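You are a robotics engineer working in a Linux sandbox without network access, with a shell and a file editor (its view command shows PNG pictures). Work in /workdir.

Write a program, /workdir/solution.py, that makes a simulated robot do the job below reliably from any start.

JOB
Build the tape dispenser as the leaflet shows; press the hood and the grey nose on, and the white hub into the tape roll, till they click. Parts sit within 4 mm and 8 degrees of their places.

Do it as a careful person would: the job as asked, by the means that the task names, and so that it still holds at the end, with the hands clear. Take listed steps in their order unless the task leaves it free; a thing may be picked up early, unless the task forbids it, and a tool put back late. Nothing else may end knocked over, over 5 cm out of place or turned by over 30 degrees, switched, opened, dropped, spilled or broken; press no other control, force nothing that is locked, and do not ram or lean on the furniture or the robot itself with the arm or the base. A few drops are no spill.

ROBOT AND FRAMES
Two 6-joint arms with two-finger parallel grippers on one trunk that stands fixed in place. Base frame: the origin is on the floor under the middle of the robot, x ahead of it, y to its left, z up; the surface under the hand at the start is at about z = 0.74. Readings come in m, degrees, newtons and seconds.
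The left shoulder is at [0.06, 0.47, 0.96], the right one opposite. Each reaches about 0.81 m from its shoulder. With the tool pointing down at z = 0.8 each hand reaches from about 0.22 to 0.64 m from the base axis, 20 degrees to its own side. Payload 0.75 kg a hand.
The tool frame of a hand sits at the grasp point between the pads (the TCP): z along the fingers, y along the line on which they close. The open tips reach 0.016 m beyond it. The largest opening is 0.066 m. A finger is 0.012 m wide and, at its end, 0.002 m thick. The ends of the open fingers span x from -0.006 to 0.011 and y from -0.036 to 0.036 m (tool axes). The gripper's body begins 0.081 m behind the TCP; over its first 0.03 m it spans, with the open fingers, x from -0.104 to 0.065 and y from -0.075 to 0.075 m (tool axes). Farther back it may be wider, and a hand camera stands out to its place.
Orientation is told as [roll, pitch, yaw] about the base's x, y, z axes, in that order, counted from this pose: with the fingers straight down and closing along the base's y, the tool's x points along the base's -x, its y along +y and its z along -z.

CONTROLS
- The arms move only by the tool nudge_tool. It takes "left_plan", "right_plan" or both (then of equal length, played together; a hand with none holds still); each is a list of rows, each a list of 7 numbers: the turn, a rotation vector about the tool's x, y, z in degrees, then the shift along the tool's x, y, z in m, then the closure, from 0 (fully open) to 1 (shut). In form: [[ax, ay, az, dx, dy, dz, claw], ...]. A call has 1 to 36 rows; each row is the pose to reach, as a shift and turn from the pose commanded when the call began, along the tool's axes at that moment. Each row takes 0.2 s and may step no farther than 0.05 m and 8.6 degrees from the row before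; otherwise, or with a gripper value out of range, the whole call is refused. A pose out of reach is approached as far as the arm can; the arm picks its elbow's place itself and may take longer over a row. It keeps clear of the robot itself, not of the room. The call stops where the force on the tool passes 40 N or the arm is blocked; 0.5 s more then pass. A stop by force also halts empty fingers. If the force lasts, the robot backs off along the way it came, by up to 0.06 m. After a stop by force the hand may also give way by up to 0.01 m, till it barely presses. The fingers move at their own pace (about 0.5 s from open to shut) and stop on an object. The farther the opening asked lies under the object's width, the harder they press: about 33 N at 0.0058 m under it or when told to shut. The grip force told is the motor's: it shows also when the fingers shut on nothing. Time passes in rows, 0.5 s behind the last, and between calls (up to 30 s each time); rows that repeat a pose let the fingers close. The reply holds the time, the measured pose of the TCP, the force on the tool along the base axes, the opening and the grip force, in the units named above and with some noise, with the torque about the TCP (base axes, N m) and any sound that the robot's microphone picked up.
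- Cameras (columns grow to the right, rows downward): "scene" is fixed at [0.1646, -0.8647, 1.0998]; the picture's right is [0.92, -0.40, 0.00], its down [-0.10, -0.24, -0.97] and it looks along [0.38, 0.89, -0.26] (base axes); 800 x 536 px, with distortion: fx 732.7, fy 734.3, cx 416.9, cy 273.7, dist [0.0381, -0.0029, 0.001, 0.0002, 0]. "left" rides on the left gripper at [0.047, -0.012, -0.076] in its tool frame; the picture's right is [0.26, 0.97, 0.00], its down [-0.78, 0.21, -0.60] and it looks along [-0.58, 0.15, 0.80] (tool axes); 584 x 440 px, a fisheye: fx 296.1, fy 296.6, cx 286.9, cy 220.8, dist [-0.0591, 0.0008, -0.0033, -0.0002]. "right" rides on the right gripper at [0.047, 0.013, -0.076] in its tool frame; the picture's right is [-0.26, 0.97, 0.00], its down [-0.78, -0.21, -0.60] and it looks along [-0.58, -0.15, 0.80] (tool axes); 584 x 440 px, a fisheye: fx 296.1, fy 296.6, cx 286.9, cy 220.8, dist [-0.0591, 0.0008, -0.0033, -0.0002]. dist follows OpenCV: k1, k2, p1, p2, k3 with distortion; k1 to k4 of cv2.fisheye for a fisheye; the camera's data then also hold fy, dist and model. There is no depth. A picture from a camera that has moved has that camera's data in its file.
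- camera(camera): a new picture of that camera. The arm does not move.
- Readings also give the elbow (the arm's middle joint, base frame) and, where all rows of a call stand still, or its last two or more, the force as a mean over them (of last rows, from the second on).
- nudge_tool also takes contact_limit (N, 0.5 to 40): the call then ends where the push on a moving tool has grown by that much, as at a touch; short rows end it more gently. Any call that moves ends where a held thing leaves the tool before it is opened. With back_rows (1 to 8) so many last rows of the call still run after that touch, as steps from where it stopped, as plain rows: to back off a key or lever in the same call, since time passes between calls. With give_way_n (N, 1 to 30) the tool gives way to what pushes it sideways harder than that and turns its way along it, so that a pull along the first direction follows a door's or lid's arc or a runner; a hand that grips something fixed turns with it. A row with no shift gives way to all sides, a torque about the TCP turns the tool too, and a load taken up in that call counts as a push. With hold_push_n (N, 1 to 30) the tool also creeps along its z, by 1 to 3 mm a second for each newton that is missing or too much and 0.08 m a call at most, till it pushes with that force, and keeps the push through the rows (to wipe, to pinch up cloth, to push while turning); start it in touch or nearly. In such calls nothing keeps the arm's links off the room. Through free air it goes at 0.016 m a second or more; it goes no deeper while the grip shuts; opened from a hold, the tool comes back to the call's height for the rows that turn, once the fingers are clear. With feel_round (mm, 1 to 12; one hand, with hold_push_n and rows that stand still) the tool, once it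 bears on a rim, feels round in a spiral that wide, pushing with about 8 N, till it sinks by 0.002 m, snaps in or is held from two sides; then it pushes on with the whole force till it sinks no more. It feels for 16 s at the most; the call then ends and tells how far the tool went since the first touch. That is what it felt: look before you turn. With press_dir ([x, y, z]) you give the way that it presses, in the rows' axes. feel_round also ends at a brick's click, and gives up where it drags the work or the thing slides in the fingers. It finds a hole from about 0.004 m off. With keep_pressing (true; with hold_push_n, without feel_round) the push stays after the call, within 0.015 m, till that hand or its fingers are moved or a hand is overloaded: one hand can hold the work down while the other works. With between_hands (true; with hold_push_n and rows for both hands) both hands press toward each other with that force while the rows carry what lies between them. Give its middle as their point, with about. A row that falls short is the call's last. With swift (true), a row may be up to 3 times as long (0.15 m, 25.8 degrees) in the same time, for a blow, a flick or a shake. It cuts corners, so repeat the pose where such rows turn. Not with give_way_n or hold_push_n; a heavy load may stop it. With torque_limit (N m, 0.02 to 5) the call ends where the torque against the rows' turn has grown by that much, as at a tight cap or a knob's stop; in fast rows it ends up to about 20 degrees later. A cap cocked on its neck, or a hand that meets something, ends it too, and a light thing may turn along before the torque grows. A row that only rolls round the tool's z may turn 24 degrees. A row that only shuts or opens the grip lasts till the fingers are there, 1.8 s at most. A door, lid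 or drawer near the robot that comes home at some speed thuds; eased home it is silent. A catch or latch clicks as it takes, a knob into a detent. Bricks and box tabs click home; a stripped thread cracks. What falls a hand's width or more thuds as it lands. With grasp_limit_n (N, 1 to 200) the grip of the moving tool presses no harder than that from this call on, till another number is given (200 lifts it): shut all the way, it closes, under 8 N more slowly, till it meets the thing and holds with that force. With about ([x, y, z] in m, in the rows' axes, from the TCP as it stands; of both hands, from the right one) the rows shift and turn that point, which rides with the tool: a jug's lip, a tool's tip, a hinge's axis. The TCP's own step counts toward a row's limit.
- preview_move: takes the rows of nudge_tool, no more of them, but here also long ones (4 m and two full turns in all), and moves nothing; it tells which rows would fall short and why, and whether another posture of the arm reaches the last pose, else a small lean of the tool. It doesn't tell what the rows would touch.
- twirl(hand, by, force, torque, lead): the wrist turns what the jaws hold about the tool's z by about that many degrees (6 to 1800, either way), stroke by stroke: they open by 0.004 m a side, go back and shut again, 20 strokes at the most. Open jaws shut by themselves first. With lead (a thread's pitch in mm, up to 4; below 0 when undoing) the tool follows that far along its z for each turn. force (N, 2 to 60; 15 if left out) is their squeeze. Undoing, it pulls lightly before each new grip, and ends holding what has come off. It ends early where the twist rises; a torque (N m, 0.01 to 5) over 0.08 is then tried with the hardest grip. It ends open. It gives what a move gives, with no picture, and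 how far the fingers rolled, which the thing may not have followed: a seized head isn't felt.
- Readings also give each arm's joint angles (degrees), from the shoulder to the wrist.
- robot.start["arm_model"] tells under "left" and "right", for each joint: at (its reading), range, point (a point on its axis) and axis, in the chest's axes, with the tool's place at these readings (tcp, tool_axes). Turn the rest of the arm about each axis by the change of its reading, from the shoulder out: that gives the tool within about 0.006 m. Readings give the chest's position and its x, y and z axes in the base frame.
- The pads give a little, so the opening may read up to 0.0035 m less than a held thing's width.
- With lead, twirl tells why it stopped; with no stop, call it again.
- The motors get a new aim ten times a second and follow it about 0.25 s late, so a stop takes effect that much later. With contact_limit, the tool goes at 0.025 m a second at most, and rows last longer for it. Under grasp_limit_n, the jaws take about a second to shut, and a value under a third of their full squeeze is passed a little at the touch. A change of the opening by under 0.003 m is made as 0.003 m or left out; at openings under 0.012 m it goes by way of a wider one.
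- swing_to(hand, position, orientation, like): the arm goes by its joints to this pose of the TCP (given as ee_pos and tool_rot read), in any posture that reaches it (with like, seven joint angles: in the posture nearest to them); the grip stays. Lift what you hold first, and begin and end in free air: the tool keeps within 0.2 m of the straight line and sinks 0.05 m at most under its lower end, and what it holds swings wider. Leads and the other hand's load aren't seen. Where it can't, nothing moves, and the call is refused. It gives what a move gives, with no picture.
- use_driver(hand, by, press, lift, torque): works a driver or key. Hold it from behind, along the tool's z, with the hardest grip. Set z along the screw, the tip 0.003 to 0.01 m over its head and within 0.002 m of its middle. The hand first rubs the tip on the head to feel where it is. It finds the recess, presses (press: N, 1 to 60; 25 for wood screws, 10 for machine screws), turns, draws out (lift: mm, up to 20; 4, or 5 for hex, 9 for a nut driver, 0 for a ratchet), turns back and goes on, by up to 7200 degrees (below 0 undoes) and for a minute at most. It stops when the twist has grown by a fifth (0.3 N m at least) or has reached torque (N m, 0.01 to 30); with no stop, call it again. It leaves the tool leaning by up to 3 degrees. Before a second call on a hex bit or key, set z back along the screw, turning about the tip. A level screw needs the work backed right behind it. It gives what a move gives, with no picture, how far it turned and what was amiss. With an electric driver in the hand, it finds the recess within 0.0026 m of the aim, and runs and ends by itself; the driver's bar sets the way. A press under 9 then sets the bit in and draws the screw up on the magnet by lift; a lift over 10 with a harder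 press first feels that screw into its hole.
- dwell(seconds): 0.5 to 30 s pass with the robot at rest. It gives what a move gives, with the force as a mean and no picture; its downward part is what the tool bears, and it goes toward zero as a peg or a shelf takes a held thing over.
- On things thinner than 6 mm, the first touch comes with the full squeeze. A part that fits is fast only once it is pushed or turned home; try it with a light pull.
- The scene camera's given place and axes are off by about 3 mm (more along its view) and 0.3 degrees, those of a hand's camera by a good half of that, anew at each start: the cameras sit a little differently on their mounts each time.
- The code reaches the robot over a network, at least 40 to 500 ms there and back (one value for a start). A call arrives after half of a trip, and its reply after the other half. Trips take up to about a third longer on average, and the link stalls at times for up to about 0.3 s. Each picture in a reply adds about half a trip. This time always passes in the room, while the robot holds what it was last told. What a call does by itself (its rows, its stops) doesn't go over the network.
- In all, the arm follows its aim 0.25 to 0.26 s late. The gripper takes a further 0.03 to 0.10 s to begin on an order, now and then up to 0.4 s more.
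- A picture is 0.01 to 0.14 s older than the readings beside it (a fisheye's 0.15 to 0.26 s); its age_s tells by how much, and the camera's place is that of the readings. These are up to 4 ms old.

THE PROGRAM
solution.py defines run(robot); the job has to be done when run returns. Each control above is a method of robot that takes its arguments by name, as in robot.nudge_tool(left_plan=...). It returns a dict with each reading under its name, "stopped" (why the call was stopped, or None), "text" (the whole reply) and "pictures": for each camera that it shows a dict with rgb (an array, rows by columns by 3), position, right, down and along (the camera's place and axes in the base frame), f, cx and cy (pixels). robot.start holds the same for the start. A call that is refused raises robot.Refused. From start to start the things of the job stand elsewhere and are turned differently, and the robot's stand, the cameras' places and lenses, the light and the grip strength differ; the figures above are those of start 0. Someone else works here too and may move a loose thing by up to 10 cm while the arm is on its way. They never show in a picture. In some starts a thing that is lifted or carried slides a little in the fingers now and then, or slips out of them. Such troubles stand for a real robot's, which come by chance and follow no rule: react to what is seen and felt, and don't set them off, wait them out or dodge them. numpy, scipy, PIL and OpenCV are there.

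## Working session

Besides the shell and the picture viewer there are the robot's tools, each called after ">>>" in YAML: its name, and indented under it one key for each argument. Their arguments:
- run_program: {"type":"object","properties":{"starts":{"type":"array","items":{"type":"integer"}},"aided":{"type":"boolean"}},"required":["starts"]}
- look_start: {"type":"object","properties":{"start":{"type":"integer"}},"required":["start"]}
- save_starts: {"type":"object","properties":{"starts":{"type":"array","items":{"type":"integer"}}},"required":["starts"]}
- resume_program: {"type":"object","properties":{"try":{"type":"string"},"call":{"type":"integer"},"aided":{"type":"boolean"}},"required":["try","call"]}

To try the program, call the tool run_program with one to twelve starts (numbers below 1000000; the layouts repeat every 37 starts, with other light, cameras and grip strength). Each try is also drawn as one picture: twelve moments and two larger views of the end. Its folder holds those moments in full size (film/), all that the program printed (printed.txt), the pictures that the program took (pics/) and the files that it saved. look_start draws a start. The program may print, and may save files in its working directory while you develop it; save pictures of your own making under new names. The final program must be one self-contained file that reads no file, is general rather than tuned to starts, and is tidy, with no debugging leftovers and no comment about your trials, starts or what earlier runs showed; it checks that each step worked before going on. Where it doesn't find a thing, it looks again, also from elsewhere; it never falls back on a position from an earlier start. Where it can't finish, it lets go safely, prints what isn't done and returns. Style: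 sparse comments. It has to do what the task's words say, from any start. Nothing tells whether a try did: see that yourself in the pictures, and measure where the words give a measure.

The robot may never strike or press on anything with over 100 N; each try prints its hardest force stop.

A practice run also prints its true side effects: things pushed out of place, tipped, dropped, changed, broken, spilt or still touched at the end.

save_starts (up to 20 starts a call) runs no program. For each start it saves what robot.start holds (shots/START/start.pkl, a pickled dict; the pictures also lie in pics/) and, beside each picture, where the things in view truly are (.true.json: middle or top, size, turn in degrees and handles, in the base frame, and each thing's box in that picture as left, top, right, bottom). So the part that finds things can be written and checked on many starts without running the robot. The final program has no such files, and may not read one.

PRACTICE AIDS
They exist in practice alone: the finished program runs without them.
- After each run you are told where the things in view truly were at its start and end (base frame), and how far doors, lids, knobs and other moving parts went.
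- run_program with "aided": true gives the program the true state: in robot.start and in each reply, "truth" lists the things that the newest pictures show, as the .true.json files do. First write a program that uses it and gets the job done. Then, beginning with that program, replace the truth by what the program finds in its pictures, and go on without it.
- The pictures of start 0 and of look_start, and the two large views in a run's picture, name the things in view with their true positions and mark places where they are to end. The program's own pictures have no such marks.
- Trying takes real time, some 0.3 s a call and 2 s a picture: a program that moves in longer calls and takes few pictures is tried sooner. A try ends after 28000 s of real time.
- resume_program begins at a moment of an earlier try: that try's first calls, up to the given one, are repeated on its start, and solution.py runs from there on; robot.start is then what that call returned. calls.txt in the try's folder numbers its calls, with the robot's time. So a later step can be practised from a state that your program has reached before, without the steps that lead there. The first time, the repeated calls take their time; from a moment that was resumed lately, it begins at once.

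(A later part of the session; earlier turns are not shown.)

```bash
cd /workdir && cat src/a_geom.py src/b_models.py
```

```text
"""Builds the tape dispenser with two arms, guided by shape models fitted to the camera pictures."""
import contextlib
import copy
import itertools

import cv2
import numpy as np
from scipy.linalg import block_diag
from scipy.ndimage import gaussian_filter1d
from scipy.spatial import ConvexHull
from scipy.spatial.transform import Rotation

MM = 1e-3
DEG = np.pi / 180
X, Y, Z = np.eye(3)


# ---------------------------------------------------------------- poses

def unit(v):
    v = np.asarray(v, float)
    return v / np.maximum(np.linalg.norm(v, axis=-1, keepdims=True), 1e-12)


def skew(v):
    return np.array([[0, -v[2], v[1]], [v[2], 0, -v[0]], [-v[1], v[0], 0]])


def rot(v):
    angle = np.linalg.norm(v)
    if angle < 1e-12:
        return np.eye(3)
    k = skew(np.asarray(v) / angle)
    return np.eye(3) + np.sin(angle) * k + (1 - np.cos(angle)) * k @ k


def rotvec(R):
    return Rotation.from_matrix(R[:3, :3]).as_rotvec()


def pose(p=(0, 0, 0), R=None):
    T = np.eye(4)
    T[:3, 3] = p
    if R is not None:
        T[:3, :3] = R
    return T


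def inv(T):
    return pose(-T[:3, :3].T @ T[:3, 3], T[:3, :3].T)


def apply(T, P):
    return np.asarray(P) @ T[:3, :3].T + T[:3, 3]


def shifted(T, v):
    return pose(v) @ T


def motion(step, pivot):
    """The motion that turns by step[3:] about the pivot and shifts by step[:3]."""
    R = rot(step[3:])
    return pose(pivot + step[:3] - R @ pivot, R)


def difference(A, B, pivot):
    """The step whose motion about the pivot takes B to A."""
    M = A @ inv(B)
    return np.r_[apply(M, pivot) - pivot, rotvec(M)]


def blend(A, B, s):
    return motion(s * difference(B, A, A[:3, 3]), A[:3, 3]) @ A


def angle_between(a, b):
    return np.arccos(np.clip(unit(a) @ unit(b), -1, 1))


def spread(shift, turn):
    """A covariance of a step from deviations in mm and degrees."""
    return np.diag(np.r_[np.broadcast_to(shift, 3) * MM, np.broadcast_to(turn, 3) * DEG] ** 2)


# ---------------------------------------------------------------- solids

class Prism:
    """An outline with holes (mm), drawn out along the z of its frame. Bevels: lower, upper and upright edges."""

    def __init__(self, outline, lo, hi, paint, holes=(), frame=np.eye(4), bevel=0.0, spacing=1.0):
        loops = []
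        for k, loop in enumerate([outline, *holes]):
            loop = np.array(loop, float) * MM
            after = np.roll(loop, -1, 0)
            anticlockwise = np.sum(loop[:, 0] * after[:, 1] - loop[:, 1] * after[:, 0]) > 0
            loops.append(loop if anticlockwise == (k == 0) else loop[::-1])
        self.corner = np.vstack(loops)
        self.side = np.vstack([np.roll(loop, -1, 0) - loop for loop in loops])
        before = np.vstack([loop - np.roll(loop, 1, 0) for loop in loops])
        self.normal, self.normal_before = (unit(np.c_[s[:, 1], -s[:, 0], 0 * s[:, 0]]) for s in (self.side, before))
        self.lo, self.hi, self.paint, self.frame = lo * MM, hi * MM, paint, frame
        self.bevel, self.spacing = np.broadcast_to(bevel, 3) * MM, spacing * MM
        self.points = apply(frame, np.vstack([np.c_[self.corner, np.full(len(self.corner), z)] for z in (self.lo, self.hi)]))
        self.centre = (self.points.min(0) + self.points.max(0)) / 2
        self.radius = np.linalg.norm(self.points - self.centre, axis=1).max()

    def edges(self):
        """Rows of: point, run, the normals of both faces, bevel."""
        rows = []
        for c, s, n, m in zip(self.corner, self.side, self.normal, self.normal_before):
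            lines = (np.r_[c, self.lo], np.r_[s, 0], -Z), (np.r_[c, self.hi], np.r_[s, 0], Z), (np.r_[c, self.lo], Z * (self.hi - self.lo), m)
            for (a, run, other), bevel in zip(lines, self.bevel):
                length = np.linalg.norm(run)
                count = max(1, round(length / self.spacing))
                t = (np.arange(count) + 0.5) / count
                t = t[np.minimum(t, 1 - t) * length > 0.8 * self.bevel.max()] if length > 4 * self.bevel.max() else t
                rest = np.r_[(np.array([run / count, n, other]) @ self.frame[:3, :3].T).ravel(), bevel]
                rows.append(np.c_[apply(self.frame, a + t[:, None] * run), np.tile(rest, (len(t), 1))])
        return np.vstack(rows)

    def cast(self, origin, rays):
        R = self.frame[:3, :3]
        o, d = (origin - self.frame[:3, 3]) @ R, rays @ R
        to, e = self.corner - o[:2], self.side
        det = d[:, :1] * e[:, 1] - d[:, 1:2] * e[:, 0] + 1e-15
        t = (to[:, 0] * e[:, 1] - to[:, 1] * e[:, 0]) / det
        s = (d[:, 1:2] * to[:, 0] - d[:, :1] * to[:, 1]) / det
        crosses = (s >= 0) & (s < 1) & (t > 0)
        z = o[2] + t * d[:, 2:]
        wall = np.where(crosses & (z >= self.lo) & (z <= self.hi), t, np.inf)
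        first = wall.argmin(1)
        depth, normal = wall[np.arange(len(d)), first], self.normal[first]
        if not self.lo < o[2] < self.hi:
            above = o[2] >= self.hi
            cap = ((self.hi if above else self.lo) - o[2]) / (d[:, 2] + 1e-15)
            on_cap = (cap > 0) & ((crosses & (t > cap[:, None])).sum(1) % 2 == 1)
            depth = np.where(on_cap, cap, depth)
            normal[on_cap] = Z if above else -Z
        return depth, normal @ R.T

    def distance(self, P):
        P = (P - self.frame[:3, 3]) @ self.frame[:3, :3]
        dx, dy = P[:, :1] - self.corner[:, 0], P[:, 1:2] - self.corner[:, 1]
        ex, ey = self.side.T
        t = np.clip((dx * ex + dy * ey) / (ex * ex + ey * ey), 0, 1)
        flat = np.hypot(dx - t * ex, dy - t * ey).min(1)
        inside = (((dy >= 0) != (dy >= ey)) & (dx < dy * ex / (ey + 1e-15))).sum(1) % 2 == 1
        flat[inside] *= -1
        tall = np.maximum(self.lo - P[:, 2], P[:, 2] - self.hi)
        return np.hypot(np.maximum(flat, 0), np.maximum(tall, 0)) + np.minimum(np.maximum(flat, tall), 0)


class Hull:
    """The convex hull of points (mm)."""

    def __init__(self, points, paint, with_edges=False):
        self.points, self.paint, self.with_edges = np.array(points, float) * MM, paint, with_edges
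        self.hull = ConvexHull(self.points)
        self.planes = np.unique(self.hull.equations.round(6), axis=0)
        self.centre = (self.points.min(0) + self.points.max(0)) / 2
        self.radius = np.linalg.norm(self.points - self.centre, axis=1).max()

    def edges(self):
        rows = [np.zeros((0, 13))]
        for i, j in itertools.combinations(range(len(self.points) if self.with_edges else 0), 2):
            faces = np.isin(self.hull.simplices, (i, j)).sum(1) == 2
            normals = self.hull.equations[faces, :3]
            if len(normals) == 2 and normals[0] @ normals[1] < 0.95:
                run = self.points[j] - self.points[i]
                count = max(1, round(np.linalg.norm(run) / MM))
                t = (np.arange(count)[:, None] + 0.5) / count
                rows.append(np.c_[self.points[i] + t * run, np.tile(np.r_[run / count, normals.ravel(), 0], (count, 1))])
        return np.vstack(rows)

    def surface(self, spacing):
        """Points all over it, about so many mm apart."""
        points = []
        for a, b, c in self.points[self.hull.simplices]:
            n = int(np.linalg.norm([b - a, c - a, c - b], axis=1).max() / (0.7 * spacing * MM)) + 1
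            i, j = np.triu_indices(n + 1)
            points.append(a + np.outer(i, b - a) / n + np.outer(n - j, c - a) / n)
        points = np.vstack(points)
        return np.vstack([self.points, points[np.unique(np.rint(points / (spacing * MM)), axis=0, return_index=True)[1]]])

    def cast(self, origin, rays):
        closing = rays @ self.planes[:, :3].T + 1e-15
        t = -(self.planes[:, :3] @ origin + self.planes[:, 3]) / closing
        entry = np.where(closing < 0, t, -np.inf)
        near, far = entry.max(1), np.where(closing > 0, t, np.inf).min(1)
        return np.where((near < far) & (near > 0), near, np.inf), self.planes[entry.argmax(1), :3]

    def distance(self, P):
        return (P @ self.planes[:, :3].T + self.planes[:, 3]).max(1)


class Shape:
    def __init__(self, *solids):
        self.solids = solids
        self.edges = np.vstack([s.edges() for s in solids])
        self.points = np.vstack([s.points for s in solids])
        self.low, self.high = self.points.min(0), self.points.max(0)
        self.centres = np.array([s.centre for s in solids])
        self.radii = np.array([s.radius for s in solids])

    def distance(self, P, within=0.03):
        best = np.full(len(P), within)
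        near = np.linalg.norm(P[:, None] - self.centres, axis=2) < self.radii + within
        for k in np.flatnonzero(near.any(0)):
            best[near[:, k]] = np.minimum(best[near[:, k]], self.solids[k].distance(P[near[:, k]]))
        return best


def rectangle(width, length, x=0.0, y=0.0):
    return [(x + a * width / 2, y + b * length / 2) for a, b in ((-1, -1), (1, -1), (1, 1), (-1, 1))]


def circle(diameter, x=0.0, y=0.0, sides=40):
    a = np.arange(sides) * 2 * np.pi / sides
    r = diameter / (1 + np.cos(np.pi / sides))
    return np.c_[x + r * np.cos(a), y + r * np.sin(a)]


def mirrored(half):
    return list(half) + [(-a, b) for a, b in reversed(half)]


def block(width, length, lo, hi, paint, x=0.0, y=0.0, **more):
    return Prism(rectangle(width, length, x, y), lo, hi, paint, **more)


# ---------------------------------------------------------------- the things, in mm
# The work frame has its origin on the board under the middle of the dispenser's base.

ANY, HIDDEN, BLUE, WOOD, BROWN, TABLE, WHITE, TAPE, YELLOW, IRON, GREY, CAP, BLACK = range(13)
# Lowest and highest tint of each paint, counted from the board's wood.
TINTS = np.array([[(-9, -9, -9), (9, 9, 9)], [(-9, -9, -9), (9, 9, 9)],
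                  [(-1.8, 0.55, -0.45), (0.3, 3, -0.08)], [(-1, -0.12, -0.05), (0.7, 0.2, 0.04)],
                  [(-1.8, -0.4, -0.1), (0.1, 0.2, 0.04)], [(-0.9, 0.25, -0.08), (0.7, 0.55, 0.03)],
                  [(-0.7, 0.1, -0.08), (0.9, 0.55, 0.03)], [(-0.9, -0.25, -0.03), (0.7, 0.4, 0.15)],
                  [(-1, -1.2, 0.12), (0.6, -0.2, 0.5)], [(-1.7, 0.08, -0.12), (-0.25, 0.6, 0.02)],
                  [(-1.9, 0.12, -0.1), (0.4, 0.6, 0.03)], [(-1.5, 0.12, -0.1), (0.4, 0.6, 0.03)],
                  [(-2.6, 0.05, -0.12), (-0.3, 0.6, 0.06)]])
TINT_DOUBT = np.array([0.35, 0.15, 0.08])
WOOD_TINT = np.array([5.0, -0.5, 0.06])
HERE = np.eye(4)
SIDEWAYS = pose(R=np.array([Y, Z, X]).T)
SIGNS = (1, -1)


def at(x, y, z, R=None):
    return pose(np.array([x, y, z]) * MM, R)


def box(xs, ys, zs, paint=HIDDEN):
    return Hull(list(itertools.product(xs, ys, zs)), paint)


TABLE_LEVEL = -9 * MM
TABLE_TOP = Shape(box((-900, 900), (-1500, 1500), (-60, -9), TABLE))
BOARD = Shape(block(280, 640, -9, 0, WOOD, -40, spacing=2))
HOLDERS = Shape(
    *[block(7.6, 13.9, 0, 5.8, BROWN, a * 38, b * 90.25) for a in SIGNS for b in SIGNS],
    *[block(21.5, 7.6, 0, 5.8, BROWN, a * 31.05, b * 101) for a in SIGNS for b in SIGNS],
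    block(57.8, 104.6, 0, 6.7, BROWN, 30, -220, holes=[rectangle(42.7, 26.6, 30, y) for y in (-190, -250)]),
    block(57.8, 104.6, 0, 2, BROWN, 30, -220),
    block(84.8, 99.8, 0, 14, BROWN, 10, 220),
    block(16.5, 8.5, 0, 6.8, BROWN, -120, -150),
    Prism(circle(103.8, -115, 210), 0, 26.7, BROWN, holes=[circle(80, -115, 210)]),
    block(29, 29, 0, 21, BROWN, -115, 70),
    block(7.7, 25.6, 0, 3.7, BROWN, -120, -65),
    *[block(3.6, 4, 0, 13.7, BROWN, -120 + a * 17.5, -65 + b * 5.25) for a in SIGNS for b in SIGNS])
BASE = Shape(block(66, 192, 0, 6, BLUE),
             block(66, 192, 6, 22, BLUE, holes=[rectangle(7, 81.3, x, 42) for x in (-19, 19)]
                   + [rectangle(41.7, 25.6, 0, y) for y in (-38, -70)]))
WEIGHT = Shape(block(40, 24, -18, 18, IRON, bevel=1))
FORK = [(16 + y, z) for y, z in mirrored([(8, 26), (8, 42), (5.1, 42), (3.1, 37.4), (3.1, 32)])]
HOOD = Shape(block(48, 64, 0, 22, BLUE, holes=[rectangle(42, 58)], bevel=(0, 0, 2)), block(48, 64, 22, 26, BLUE, bevel=(0, 2, 2)),
             block(18, 10, 26, 37.8, BLUE, 0, -18, bevel=(0, 1, 1)),
             *[Prism(FORK, x - 2, x + 2, BLUE, frame=SIDEWAYS) for x in (-17, 17)])
NOSE = Shape(block(25, 17, -12.5, 3.5, GREY, holes=[rectangle(19, 11)], bevel=(0, 1, 1)), block(25, 17, 3.5, 12.5, CAP, bevel=(1, 1.5, 1.5)))
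ROLLER = Shape(Prism(circle(14, sides=20), -13, 13, YELLOW, frame=SIDEWAYS, bevel=(0.7, 0.7, 0)),
               Prism(circle(4.5, sides=16), -21, 21, GREY, frame=SIDEWAYS))
PLATE = Shape(Prism(mirrored([(40, -41), (40, -1), (16, 41), (7, 41), (3.75, 36), (3.75, 25)]), -3, 3, BLUE, frame=SIDEWAYS))
HUB = Shape(Prism(circle(81), 7, 9.6, WHITE), Prism(circle(76), -2, 7, WHITE), Prism(circle(72), -7, -2, WHITE),
            Prism(circle(13.7, sides=20), -14.5, 14.5, WHITE), Prism(circle(5.8, sides=16), -27, 27, WHITE))
ROLL = Shape(Prism(circle(94), -7, 7, TAPE, holes=[circle(76.2)]))
WHEEL = Shape(*HUB.solids, *ROLL.solids)
LEANING = pose(R=rot(Y * 30 * DEG)) @ SIDEWAYS
LEAFLET = Shape(block(420, 300, 0, 3, WHITE, 0, 156, frame=LEANING, spacing=2),
                block(184, 63.5, -0.1, 0, BLUE, -101, 52, frame=LEANING, spacing=2))
LEAFLET_STAND = Shape(Hull([(x, y, z) for x, z in ((1, 0), (200, 0), (156, 267)) for y in (-210, 210)], HIDDEN))
NEIGHBOURS = Shape(*[box((30, 500), (sign * 430, sign * 900), (-9, 50)) for sign in SIGNS])
PLATFORM = Shape(box((-300, 180), (-620, 620), (600, 845)), *[box((-30, 130), (y - 70, y + 70), (845, 1000)) for y in (-470, 470)])


def finger(sign):
    tip = [(x, sign * y, z) for z, xs, ys in ((16.2, (-0.8, 9.2), (0, 1.3)), (-34, (-18.8, 18.8), (4.9, 24.7))) for x in xs for y in ys]
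    profile = (-21, -33), (21, -33), (28, -39), (32, -46), (32, -53), (28, -60), (-27, -50), (-27, -58), (-21, -80), (21, -80)
    knuckle = [(x, sign * y, z) for x, z in profile for y in (4.1 - (z + 34) * 0.04, 28)]
    return Shape(Hull(tip, BLACK, with_edges=True), Hull(knuckle, HIDDEN))


FINGERS = [finger(sign) for sign in SIGNS]
HAND = Shape(box((-20, 20), (-62, 62), (-81, -62)), box((-20, 20), (-76, 76), (-107, -81)), box((-34, 34), (-76, 76), (-108, -100)),
             box((20, 67), (-32, 32), (-110, -70)), box((-36, 22), (-32, 32), (-200, -107)), box((-122, -36), (-24, 24), (-145, -100)))
HAND_CORNERS = np.vstack([HAND.solids[k].points for k in (1, 3, 5)])


def fingers(gap, tool=HERE):
    return [(shape, tool @ pose(Y * sign * gap / 2)) for shape, sign in zip(FINGERS, SIGNS)]
```

```bash
cd /workdir && cat src/c_vision.py
```

```text
# ---------------------------------------------------------------- pictures

ON_A_LEVEL = np.array([1, 1, 0.03, 0.03, 0.03, 1])
PLAY = spread(0.7 * ON_A_LEVEL[:3], 0.35 * ON_A_LEVEL[3:])


class View:
    """A picture, with its lens and the pose of its camera."""

    def __init__(self, picture):
        self.focal = np.array([picture["f"], picture.get("fy", picture["f"])])
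        self.middle = np.array([picture["cx"], picture["cy"]])
        self.dist = np.r_[np.array(picture.get("dist", []), float), np.zeros(5)][:5]
        self.fisheye = picture.get("model") == "fisheye"
        u, _, vt = np.linalg.svd(np.array([picture["right"], picture["down"], picture["along"]]).T)
        self.told = pose(picture["position"], u @ vt)
        self.pose = self.told
        self.rgb = np.asarray(picture["rgb"])[..., :3].astype(np.float32)
        self.size = np.array(self.rgb.shape[1::-1])
        self.hiding, self.others, self.located = [], [], False
        self.balance = WOOD_TINT

    def project(self, P):
        """Pixels of points that are given in the camera's frame."""
        k = self.dist
        if self.fisheye:
            r = np.hypot(P[..., 0], P[..., 1]) + 1e-12
            a = np.minimum(np.arctan2(r, P[..., 2]), 1.45)
            a2 = a * a
            scale = a * (1 + a2 * (k[0] + a2 * (k[1] + a2 * (k[2] + a2 * k[3])))) / r
            return P[..., :2] * scale[..., None] * self.focal + self.middle
        x, y = (np.clip(P[..., i] / np.maximum(P[..., 2], 1e-6), -1.5, 1.5) for i in (0, 1))
        r2 = x * x + y * y
        s = 1 + r2 * (k[0] + r2 * (k[1] + r2 * k[4]))
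        bent = np.stack([x * s + 2 * k[2] * x * y + k[3] * (r2 + 2 * x * x),
                         y * s + k[2] * (r2 + 2 * y * y) + 2 * k[3] * x * y], -1)
        return bent * self.focal + self.middle

    def pixels(self, P):
        return self.project(apply(inv(self.pose), P))

    def rays(self, uv):
        K = np.array([[self.focal[0], 0, self.middle[0]], [0, self.focal[1], self.middle[1]], [0, 0, 1]])
        uv = np.ascontiguousarray(uv, float).reshape(-1, 1, 2)
        xy = cv2.fisheye.undistortPoints(uv, K, self.dist[:4]) if self.fisheye else cv2.undistortPoints(uv, K, self.dist)
        return unit(np.c_[xy[:, 0], np.ones(len(xy))]) @ self.pose[:3, :3].T

    def covers(self, uv, margin=3):
        inside = np.all((uv > margin) & (uv < self.size - 1 - margin), axis=-1)
        if self.fisheye:
            inside &= np.linalg.norm(uv - self.middle, axis=-1) < 0.98 * self.focal[0] - margin
        return inside

    def sharpness(self, distance):
        return np.clip(self.focal[0] / distance / 500 - 1, 0, 1)

    def meets(self, uv, things):
        """What the pixels should show, with the hand that carries the camera."""
        return cast(self.pose[:3, 3], self.rays(uv), [*things, *((s, self.pose @ T) for s, T in self.hiding)])

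    def set_balance(self, things):
        uv = np.mgrid[8:self.size[0]:16, 8:self.size[1]:16].reshape(2, -1).T.astype(float)
        uv = uv[self.covers(uv, 10)]
        tint = tints(self.sample(uv[self.meets(uv, things)[2] == WOOD]))
        tint = tint[np.abs(tint[:, 1] - WOOD_TINT[1]) < 0.25]
        if len(tint) > 12:
            self.balance = np.median(tint, 0)

    def colour_match(self, points, paints, poses):
        """How well painted points agree with the picture, under each of many poses."""
        tint = tints(cv2.GaussianBlur(self.rgb, (0, 0), 1)) - self.balance
        seen_from = (inv(self.pose) @ poses).astype(np.float32)
        score = np.zeros(len(poses))
        for paint in np.unique(paints):
            P = points[paints == paint].astype(np.float32) @ seen_from[:, :3, :3].transpose(0, 2, 1) + seen_from[:, None, :3, 3]
            uv = self.project(P)
            like = cv2.GaussianBlur(looks_like(tint, paint).astype(np.float32) ** 2, (0, 0), 2)
            score += np.where(self.covers(uv), self.sample(uv, like), 0.25).mean(1)
        return score

    def strangeness(self, things):
        """Maps, a third in size: where bare board or table should show, how unlike it they look, and their tint."""
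        uv = np.mgrid[1:self.size[1]:3, 1:self.size[0]:3][::-1].transpose(1, 2, 0).astype(float)
        paint, inside = np.zeros(uv.shape[:2], np.uint8), self.covers(uv, 8)
        paint[inside] = self.meets(uv[inside], things)[2]
        tint = (tints(self.sample(uv, cv2.blur(self.rgb, (3, 3)))) - self.balance).astype(np.float32)
        odd = np.zeros(paint.shape, np.float32)
        for ground in (WOOD, TABLE):
            bare = paint == ground
            weight = (bare * looks_like(tint, ground) ** 2).astype(np.float32)
            for _ in range(3):
                usual = cv2.GaussianBlur(tint * weight[..., None], (0, 0), 12) / (cv2.GaussianBlur(weight, (0, 0), 12)[..., None] + 1e-9)
                off = (((tint - usual) / np.float32([0.25, 0.12, 0.1])) ** 2).sum(-1)
                weight = bare / (1 + off) ** 2
            odd[bare] = (off / (1 + off))[bare]
        return cv2.erode(np.isin(paint, (WOOD, TABLE)).astype(np.float32), np.ones((2, 2))), odd, tint

    def unrest(self, place, radius, things):
        """How much the colour varies, round a place, within each face that the things should show."""
        grid = np.mgrid[-1:1:36j, -1:1:36j].reshape(2, -1).T
        uv = self.pixels(place) + grid[np.hypot(*grid.T) < 1] * radius * self.focal[0] / np.linalg.norm(place - self.pose[:3, 3])
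        uv = uv[self.covers(uv)]
        _, normal, paint, _ = self.meets(uv, things)
        face = np.unique(np.c_[paint, np.rint(1.5 * normal)].astype(int), axis=0, return_inverse=True)[1].ravel()
        tint = tints(self.sample(uv)) / (0.15, 0.1, 0.06)
        usual = np.array([np.median(tint[face == k], 0) for k in range(face.max() + 1)])
        off = ((tint - usual[face]) ** 2).sum(1)
        return (off / (1 + off))[paint > HIDDEN].sum() / len(grid)

    def sample(self, uv, image=None):
        image = self.rgb if image is None else image
        flat = uv.reshape(-1, 2).astype(np.float32)
        padded = np.zeros((len(flat) // 1024 * 1024 + 1024, 2), np.float32)
        padded[:len(flat)] = flat
        out = cv2.remap(image, padded.reshape(-1, 1024, 2), None, cv2.INTER_LINEAR, borderMode=cv2.BORDER_REPLICATE)
        return out.reshape(len(padded), -1)[:len(flat)].reshape(uv.shape[:-1] + image.shape[2:])


def cast(origin, rays, things):
    """Depth, normal, paint and index of what each ray meets first among (shape, pose) pairs."""
    depth, normal = np.full(len(rays), 9.0), np.zeros((len(rays), 3))
    paint, which = np.full(len(rays), ANY), np.full(len(rays), -1)
    for index, (shape, T) in enumerate(things):
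        R = T[:3, :3]
        o, d = (origin - T[:3, 3]) @ R, rays @ R
        to = shape.centres - o
        tangent2 = (to * to).sum(1) - shape.radii ** 2
        near = d @ to.T >= np.where(tangent2 > 0, np.sqrt(np.abs(tangent2)), -9)
        for k in np.flatnonzero(near.any(0)):
            rows = np.flatnonzero(near[:, k])
            t, n = shape.solids[k].cast(o, d[rows])
            nearer = t < depth[rows]
            rows = rows[nearer]
            depth[rows], normal[rows] = t[nearer], n[nearer] @ R.T
            paint[rows], which[rows] = shape.solids[k].paint, index
    return depth, normal, paint, which


def painted_points(things, direction, low, high, each=40):
    """Some points of each paint that the things show to rays along the direction, within a box."""
    rng = np.random.default_rng(0)
    origin = (np.array(low) + high) / 2 * MM - 5 * np.array(direction)
    rays = unit(rng.uniform(low, high, (20000, 3)) * MM - origin)
    depth, _, paint, _ = cast(origin, rays, things)
    rows = np.concatenate([np.flatnonzero(paint == p)[:each] for p in np.unique(paint[paint > HIDDEN])])
    return origin + rays[rows] * depth[rows, None], paint[rows]


def flat_poses(xs, ys, yaws, z):
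    """A grid of poses, from ranges in mm and degrees."""
    turns = np.array([pose(R=rot(Z * a * DEG)) for a in np.arange(*yaws)])
    places = np.array([(x, y, z) for x in np.arange(*xs) for y in np.arange(*ys)]) * MM
    poses = np.tile(turns, (len(places), 1, 1, 1))
    poses[..., :3, 3] = places[:, None]
    return poses.reshape(-1, 4, 4)


class Contour:
    """The points of the things' edges that a view should show."""

    def __init__(self, view, things, others=(), step=4.0):
        eye = view.pose[:3, 3]
        rows = np.vstack([np.c_[apply(T, s.edges[:, :3]), (s.edges[:, 3:12].reshape(-1, 3) @ T[:3, :3].T).reshape(-1, 9),
                                s.edges[:, 12], np.full(len(s.edges), k)] for k, (s, T) in enumerate(things)])
        sight = rows[:, :3] - eye
        front1, front2 = ((rows[:, k:k + 3] * sight).sum(1) < 0 for k in (6, 9))
        crease = (rows[:, 6:9] * rows[:, 9:12]).sum(1) < 0.9
        rows = rows[(front1 != front2) | (front1 & crease)]
        uv = view.pixels(rows[:, :3])
        run = view.pixels(rows[:, :3] + rows[:, 3:6]) - uv
        length = np.linalg.norm(run, axis=1) * view.covers(uv)
        keep = np.diff(np.floor(np.cumsum(length) / step), prepend=0) > 0
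        rows, uv, along = rows[keep], uv[keep], unit(run[keep])
        across = np.c_[-along[:, 1], along[:, 0]]
        self.count = 0
        if not len(rows):
            return
        P = rows[:, :3]
        beside = uv + np.array([-2.0, -0.3, 0.3, 2.0])[:, None, None] * across
        rays, met = view.rays(beside), view.meets(beside, [*things, *others])
        depth, normal, paint, which = (m.reshape((4, len(P)) + m.shape[1:]) for m in met)
        off = ((eye + rays.reshape(4, -1, 3) * depth[..., None] - P) * normal).sum(2)

        def same(a, b):
            return (paint[a] == paint[b]) & ((which[a] < 0) | (((normal[a] * normal[b]).sum(1) > 0.9) & (np.abs(off[a] - off[b]) < 0.8 * MM)))

        distance = np.linalg.norm(P - eye, axis=1)
        own = (which[1:3] == rows[:, 13]) & (np.abs(off[1:3]) < 0.3 * MM)
        free = own | (depth[1:3] > distance - 1.5 * MM)
        keep = own.any(0) & free.all(0) & ~same(1, 2) & (paint != HIDDEN).all(0)
        clean = same(0, 1) & same(2, 3)

        # A bevelled edge shows a little inside the sharp one.
        n1, n2, bevel = rows[:, 6:9], rows[:, 9:12], rows[:, 12:13]
        mid = unit(n1 + n2)
        grazing = unit(np.cross(rows[:, 3:6], P - eye))
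        grazing *= np.sign((grazing * mid).sum(1))[:, None]
        outline = ~own.all(0) | (((n1 * (P - eye)).sum(1) < 0) != ((n2 * (P - eye)).sum(1) < 0))
        P = P + bevel * (np.where(outline[:, None], grazing, mid) - mid / (mid * n1).sum(1, keepdims=True))
        blur = np.where(outline, 0.1, 0.6) * bevel[:, 0] * view.focal[0] / distance

        self.count = int(keep.sum())
        self.points, self.along, self.across = P[keep], along[keep], across[keep]
        self.uv = view.pixels(self.points)
        self.paints = np.c_[np.where(clean, paint[1], paint[0]), np.where(clean, paint[2], paint[3])][keep]
        self.noise = np.hypot(np.where(clean, 0.4, 1.0), blur)[keep]
        self.owner = rows[keep, 13].astype(int)
        self.outline = outline[keep]
        self.view = view

    def jacobian(self, pivot):
        """Pixels across the edge for each part of a step of the things."""
        g = np.stack([((self.view.pixels(self.points + 1e-5 * a) - self.uv) * self.across).sum(1) / 1e-5 for a in (X, Y, Z)], 1)
        return np.c_[g, np.cross(self.points - pivot, g)]

    def find(self, reach):
        """Looks across each edge: offsets and merits of the likely matches."""
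        s = np.arange(-reach - 3, reach + 4.0)
        lines = self.uv[:, None] + s[:, None] * self.across[:, None]
        colour = sum(self.view.sample(lines + t * self.along[:, None]) for t in (-1.2, 0, 1.2)) / 3
        slope = np.linalg.norm(colour[:, 2:] - colour[:, :-2], axis=2)
        a, b, c = slope[:, 1:-3], slope[:, 2:-2], slope[:, 3:-1]
        offset = s[3:-3] + np.clip(0.5 * (a - c) / np.minimum(a - 2 * b + c, -1e-6), -0.5, 0.5)
        contrast = b / (colour[:, 3:-3].mean(2) * 0.06 + 5)
        merit = np.where((b >= a) & (b > c) & self.view.covers(lines[:, 3:-3]), contrast ** 2 / (1 + contrast ** 2), 0)
        tint = tints(colour) - self.view.balance
        merit *= looks_like(tint[:, :-6], self.paints[:, :1]) * looks_like(tint[:, 6:], self.paints[:, 1:])
        return offset, merit


def tints(rgb):
    """Log brightness, blue against red, green against both."""
    r, g, b = np.moveaxis(np.log(rgb + 8), -1, 0)
    return np.stack([(r + g + b) / 3, b - r, g - (r + b) / 2], -1)


def looks_like(tint, paint):
    beyond = np.maximum(np.maximum(TINTS[paint, 0] - tint, tint - TINTS[paint, 1]), 0) / TINT_DOUBT
    return 1 / (1 + (beyond ** 2).sum(-1))


def match(offset, merit, J, noise, cov, prior_step, rng):
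    """The step that lays the edges on their matches, its covariance, and each edge's support."""
    reach = offset.shape[1] // 2
    blur = max(1.0, reach / 6)
    starts = [np.zeros(len(cov))]
    if reach > 4:
        table = cv2.GaussianBlur(merit.astype(np.float32), (2 * int(3 * blur) + 1, 1), blur) * blur * 2.5
        table = np.pad(np.log1p(np.minimum(table, 1) * 3), ((0, 0), (1, 1)))
        some = rng.permutation(len(J))[:250]
        root = np.linalg.cholesky(cov)
        draws = rng.normal(size=(1500, len(cov))) * rng.uniform(0.3, 1.3, (1500, 1))
        steps = prior_step + draws @ root.T
        columns = np.clip(np.rint(steps @ J[some].T).astype(int) + reach + 1, 0, 2 * reach + 2)
        starts += list(steps[np.argsort(-table[some, columns].sum(1))[:5]])
    best = np.argsort(-merit, axis=1)[:, :5]
    offset, merit = np.take_along_axis(offset, best, 1), np.take_along_axis(merit, best, 1)
    known = np.linalg.inv(cov)
    results = []
    for step in starts:
        for width in np.r_[np.geomspace(1.5 * blur, 0.4, 9), 0.3, 0.3]:
            variance = noise ** 2 + width ** 2
            residual = offset - (J @ step)[:, None]
            like = merit * np.exp(-0.5 * residual ** 2 / variance[:, None])
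            share = like / (like.sum(1, keepdims=True) + 0.15)
            info = (J * (0.25 * share.sum(1) / variance)[:, None]).T @ J + known
            step = step + np.linalg.solve(info, J.T @ (0.25 * (share * residual).sum(1) / variance) + known @ (prior_step - step))
        score = 0.25 * np.log1p(like.sum(1) / 0.15).sum() - 0.5 * (step - prior_step) @ known @ (step - prior_step)
        results.append((score, step, np.linalg.inv(info), like.max(1)))
    return max(results, key=lambda r: r[0])[1:]


class Fit:
    """Fits things, as one rigid group, to views. The prior is a covariance of a step about the pivot.
    So many of the first things as are loose may also slide together against the rest."""

    def __init__(self, views, things, others, cov, pivot, step=4.0, rounds=3, loose=0):
        self.move, self.slide, self.cov, self.quality, self.count = HERE, HERE, cov, 0.0, 0
        rng = np.random.default_rng(0)
        prior = block_diag(cov, PLAY) if loose else cov
        for turn in range(rounds):
            moved = [(shape, self.move @ (self.slide if k < loose else HERE) @ T) for k, (shape, T) in enumerate(things)]
            contours = [c for c in (Contour(v, moved, others, step) for v in views) if c.count]
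            if sum(c.count for c in contours) < 8:
                self.quality, self.count = 0.0, 0
                return
            centre = apply(self.move, pivot)
            J, home = np.vstack([c.jacobian(centre) for c in contours]), difference(HERE, self.move, centre)
            if loose:
                J = np.c_[J, np.vstack([c.jacobian(self.move[:3, 3]) * (c.owner < loose)[:, None] for c in contours])]
                home = np.r_[home, difference(HERE, self.slide, np.zeros(3))]
            doubt = np.sqrt(np.percentile(((J @ prior) * J).sum(1), 80))
            reach = int(np.clip(2.5 * doubt / 2.5 ** turn + 3, 4, 30)) if turn < rounds - 1 else 4
            offset, merit = (np.vstack(part) for part in zip(*(c.find(reach) for c in contours)))
            change, left, support = match(offset, merit, J, np.concatenate([c.noise for c in contours]), prior, home, rng)
            self.move, self.cov = motion(change[:6], centre) @ self.move, left[:6, :6]
            if loose:
                self.slide = motion(change[6:], np.zeros(3)) @ self.slide
            self.count, self.quality = len(J), float(support.mean())
```

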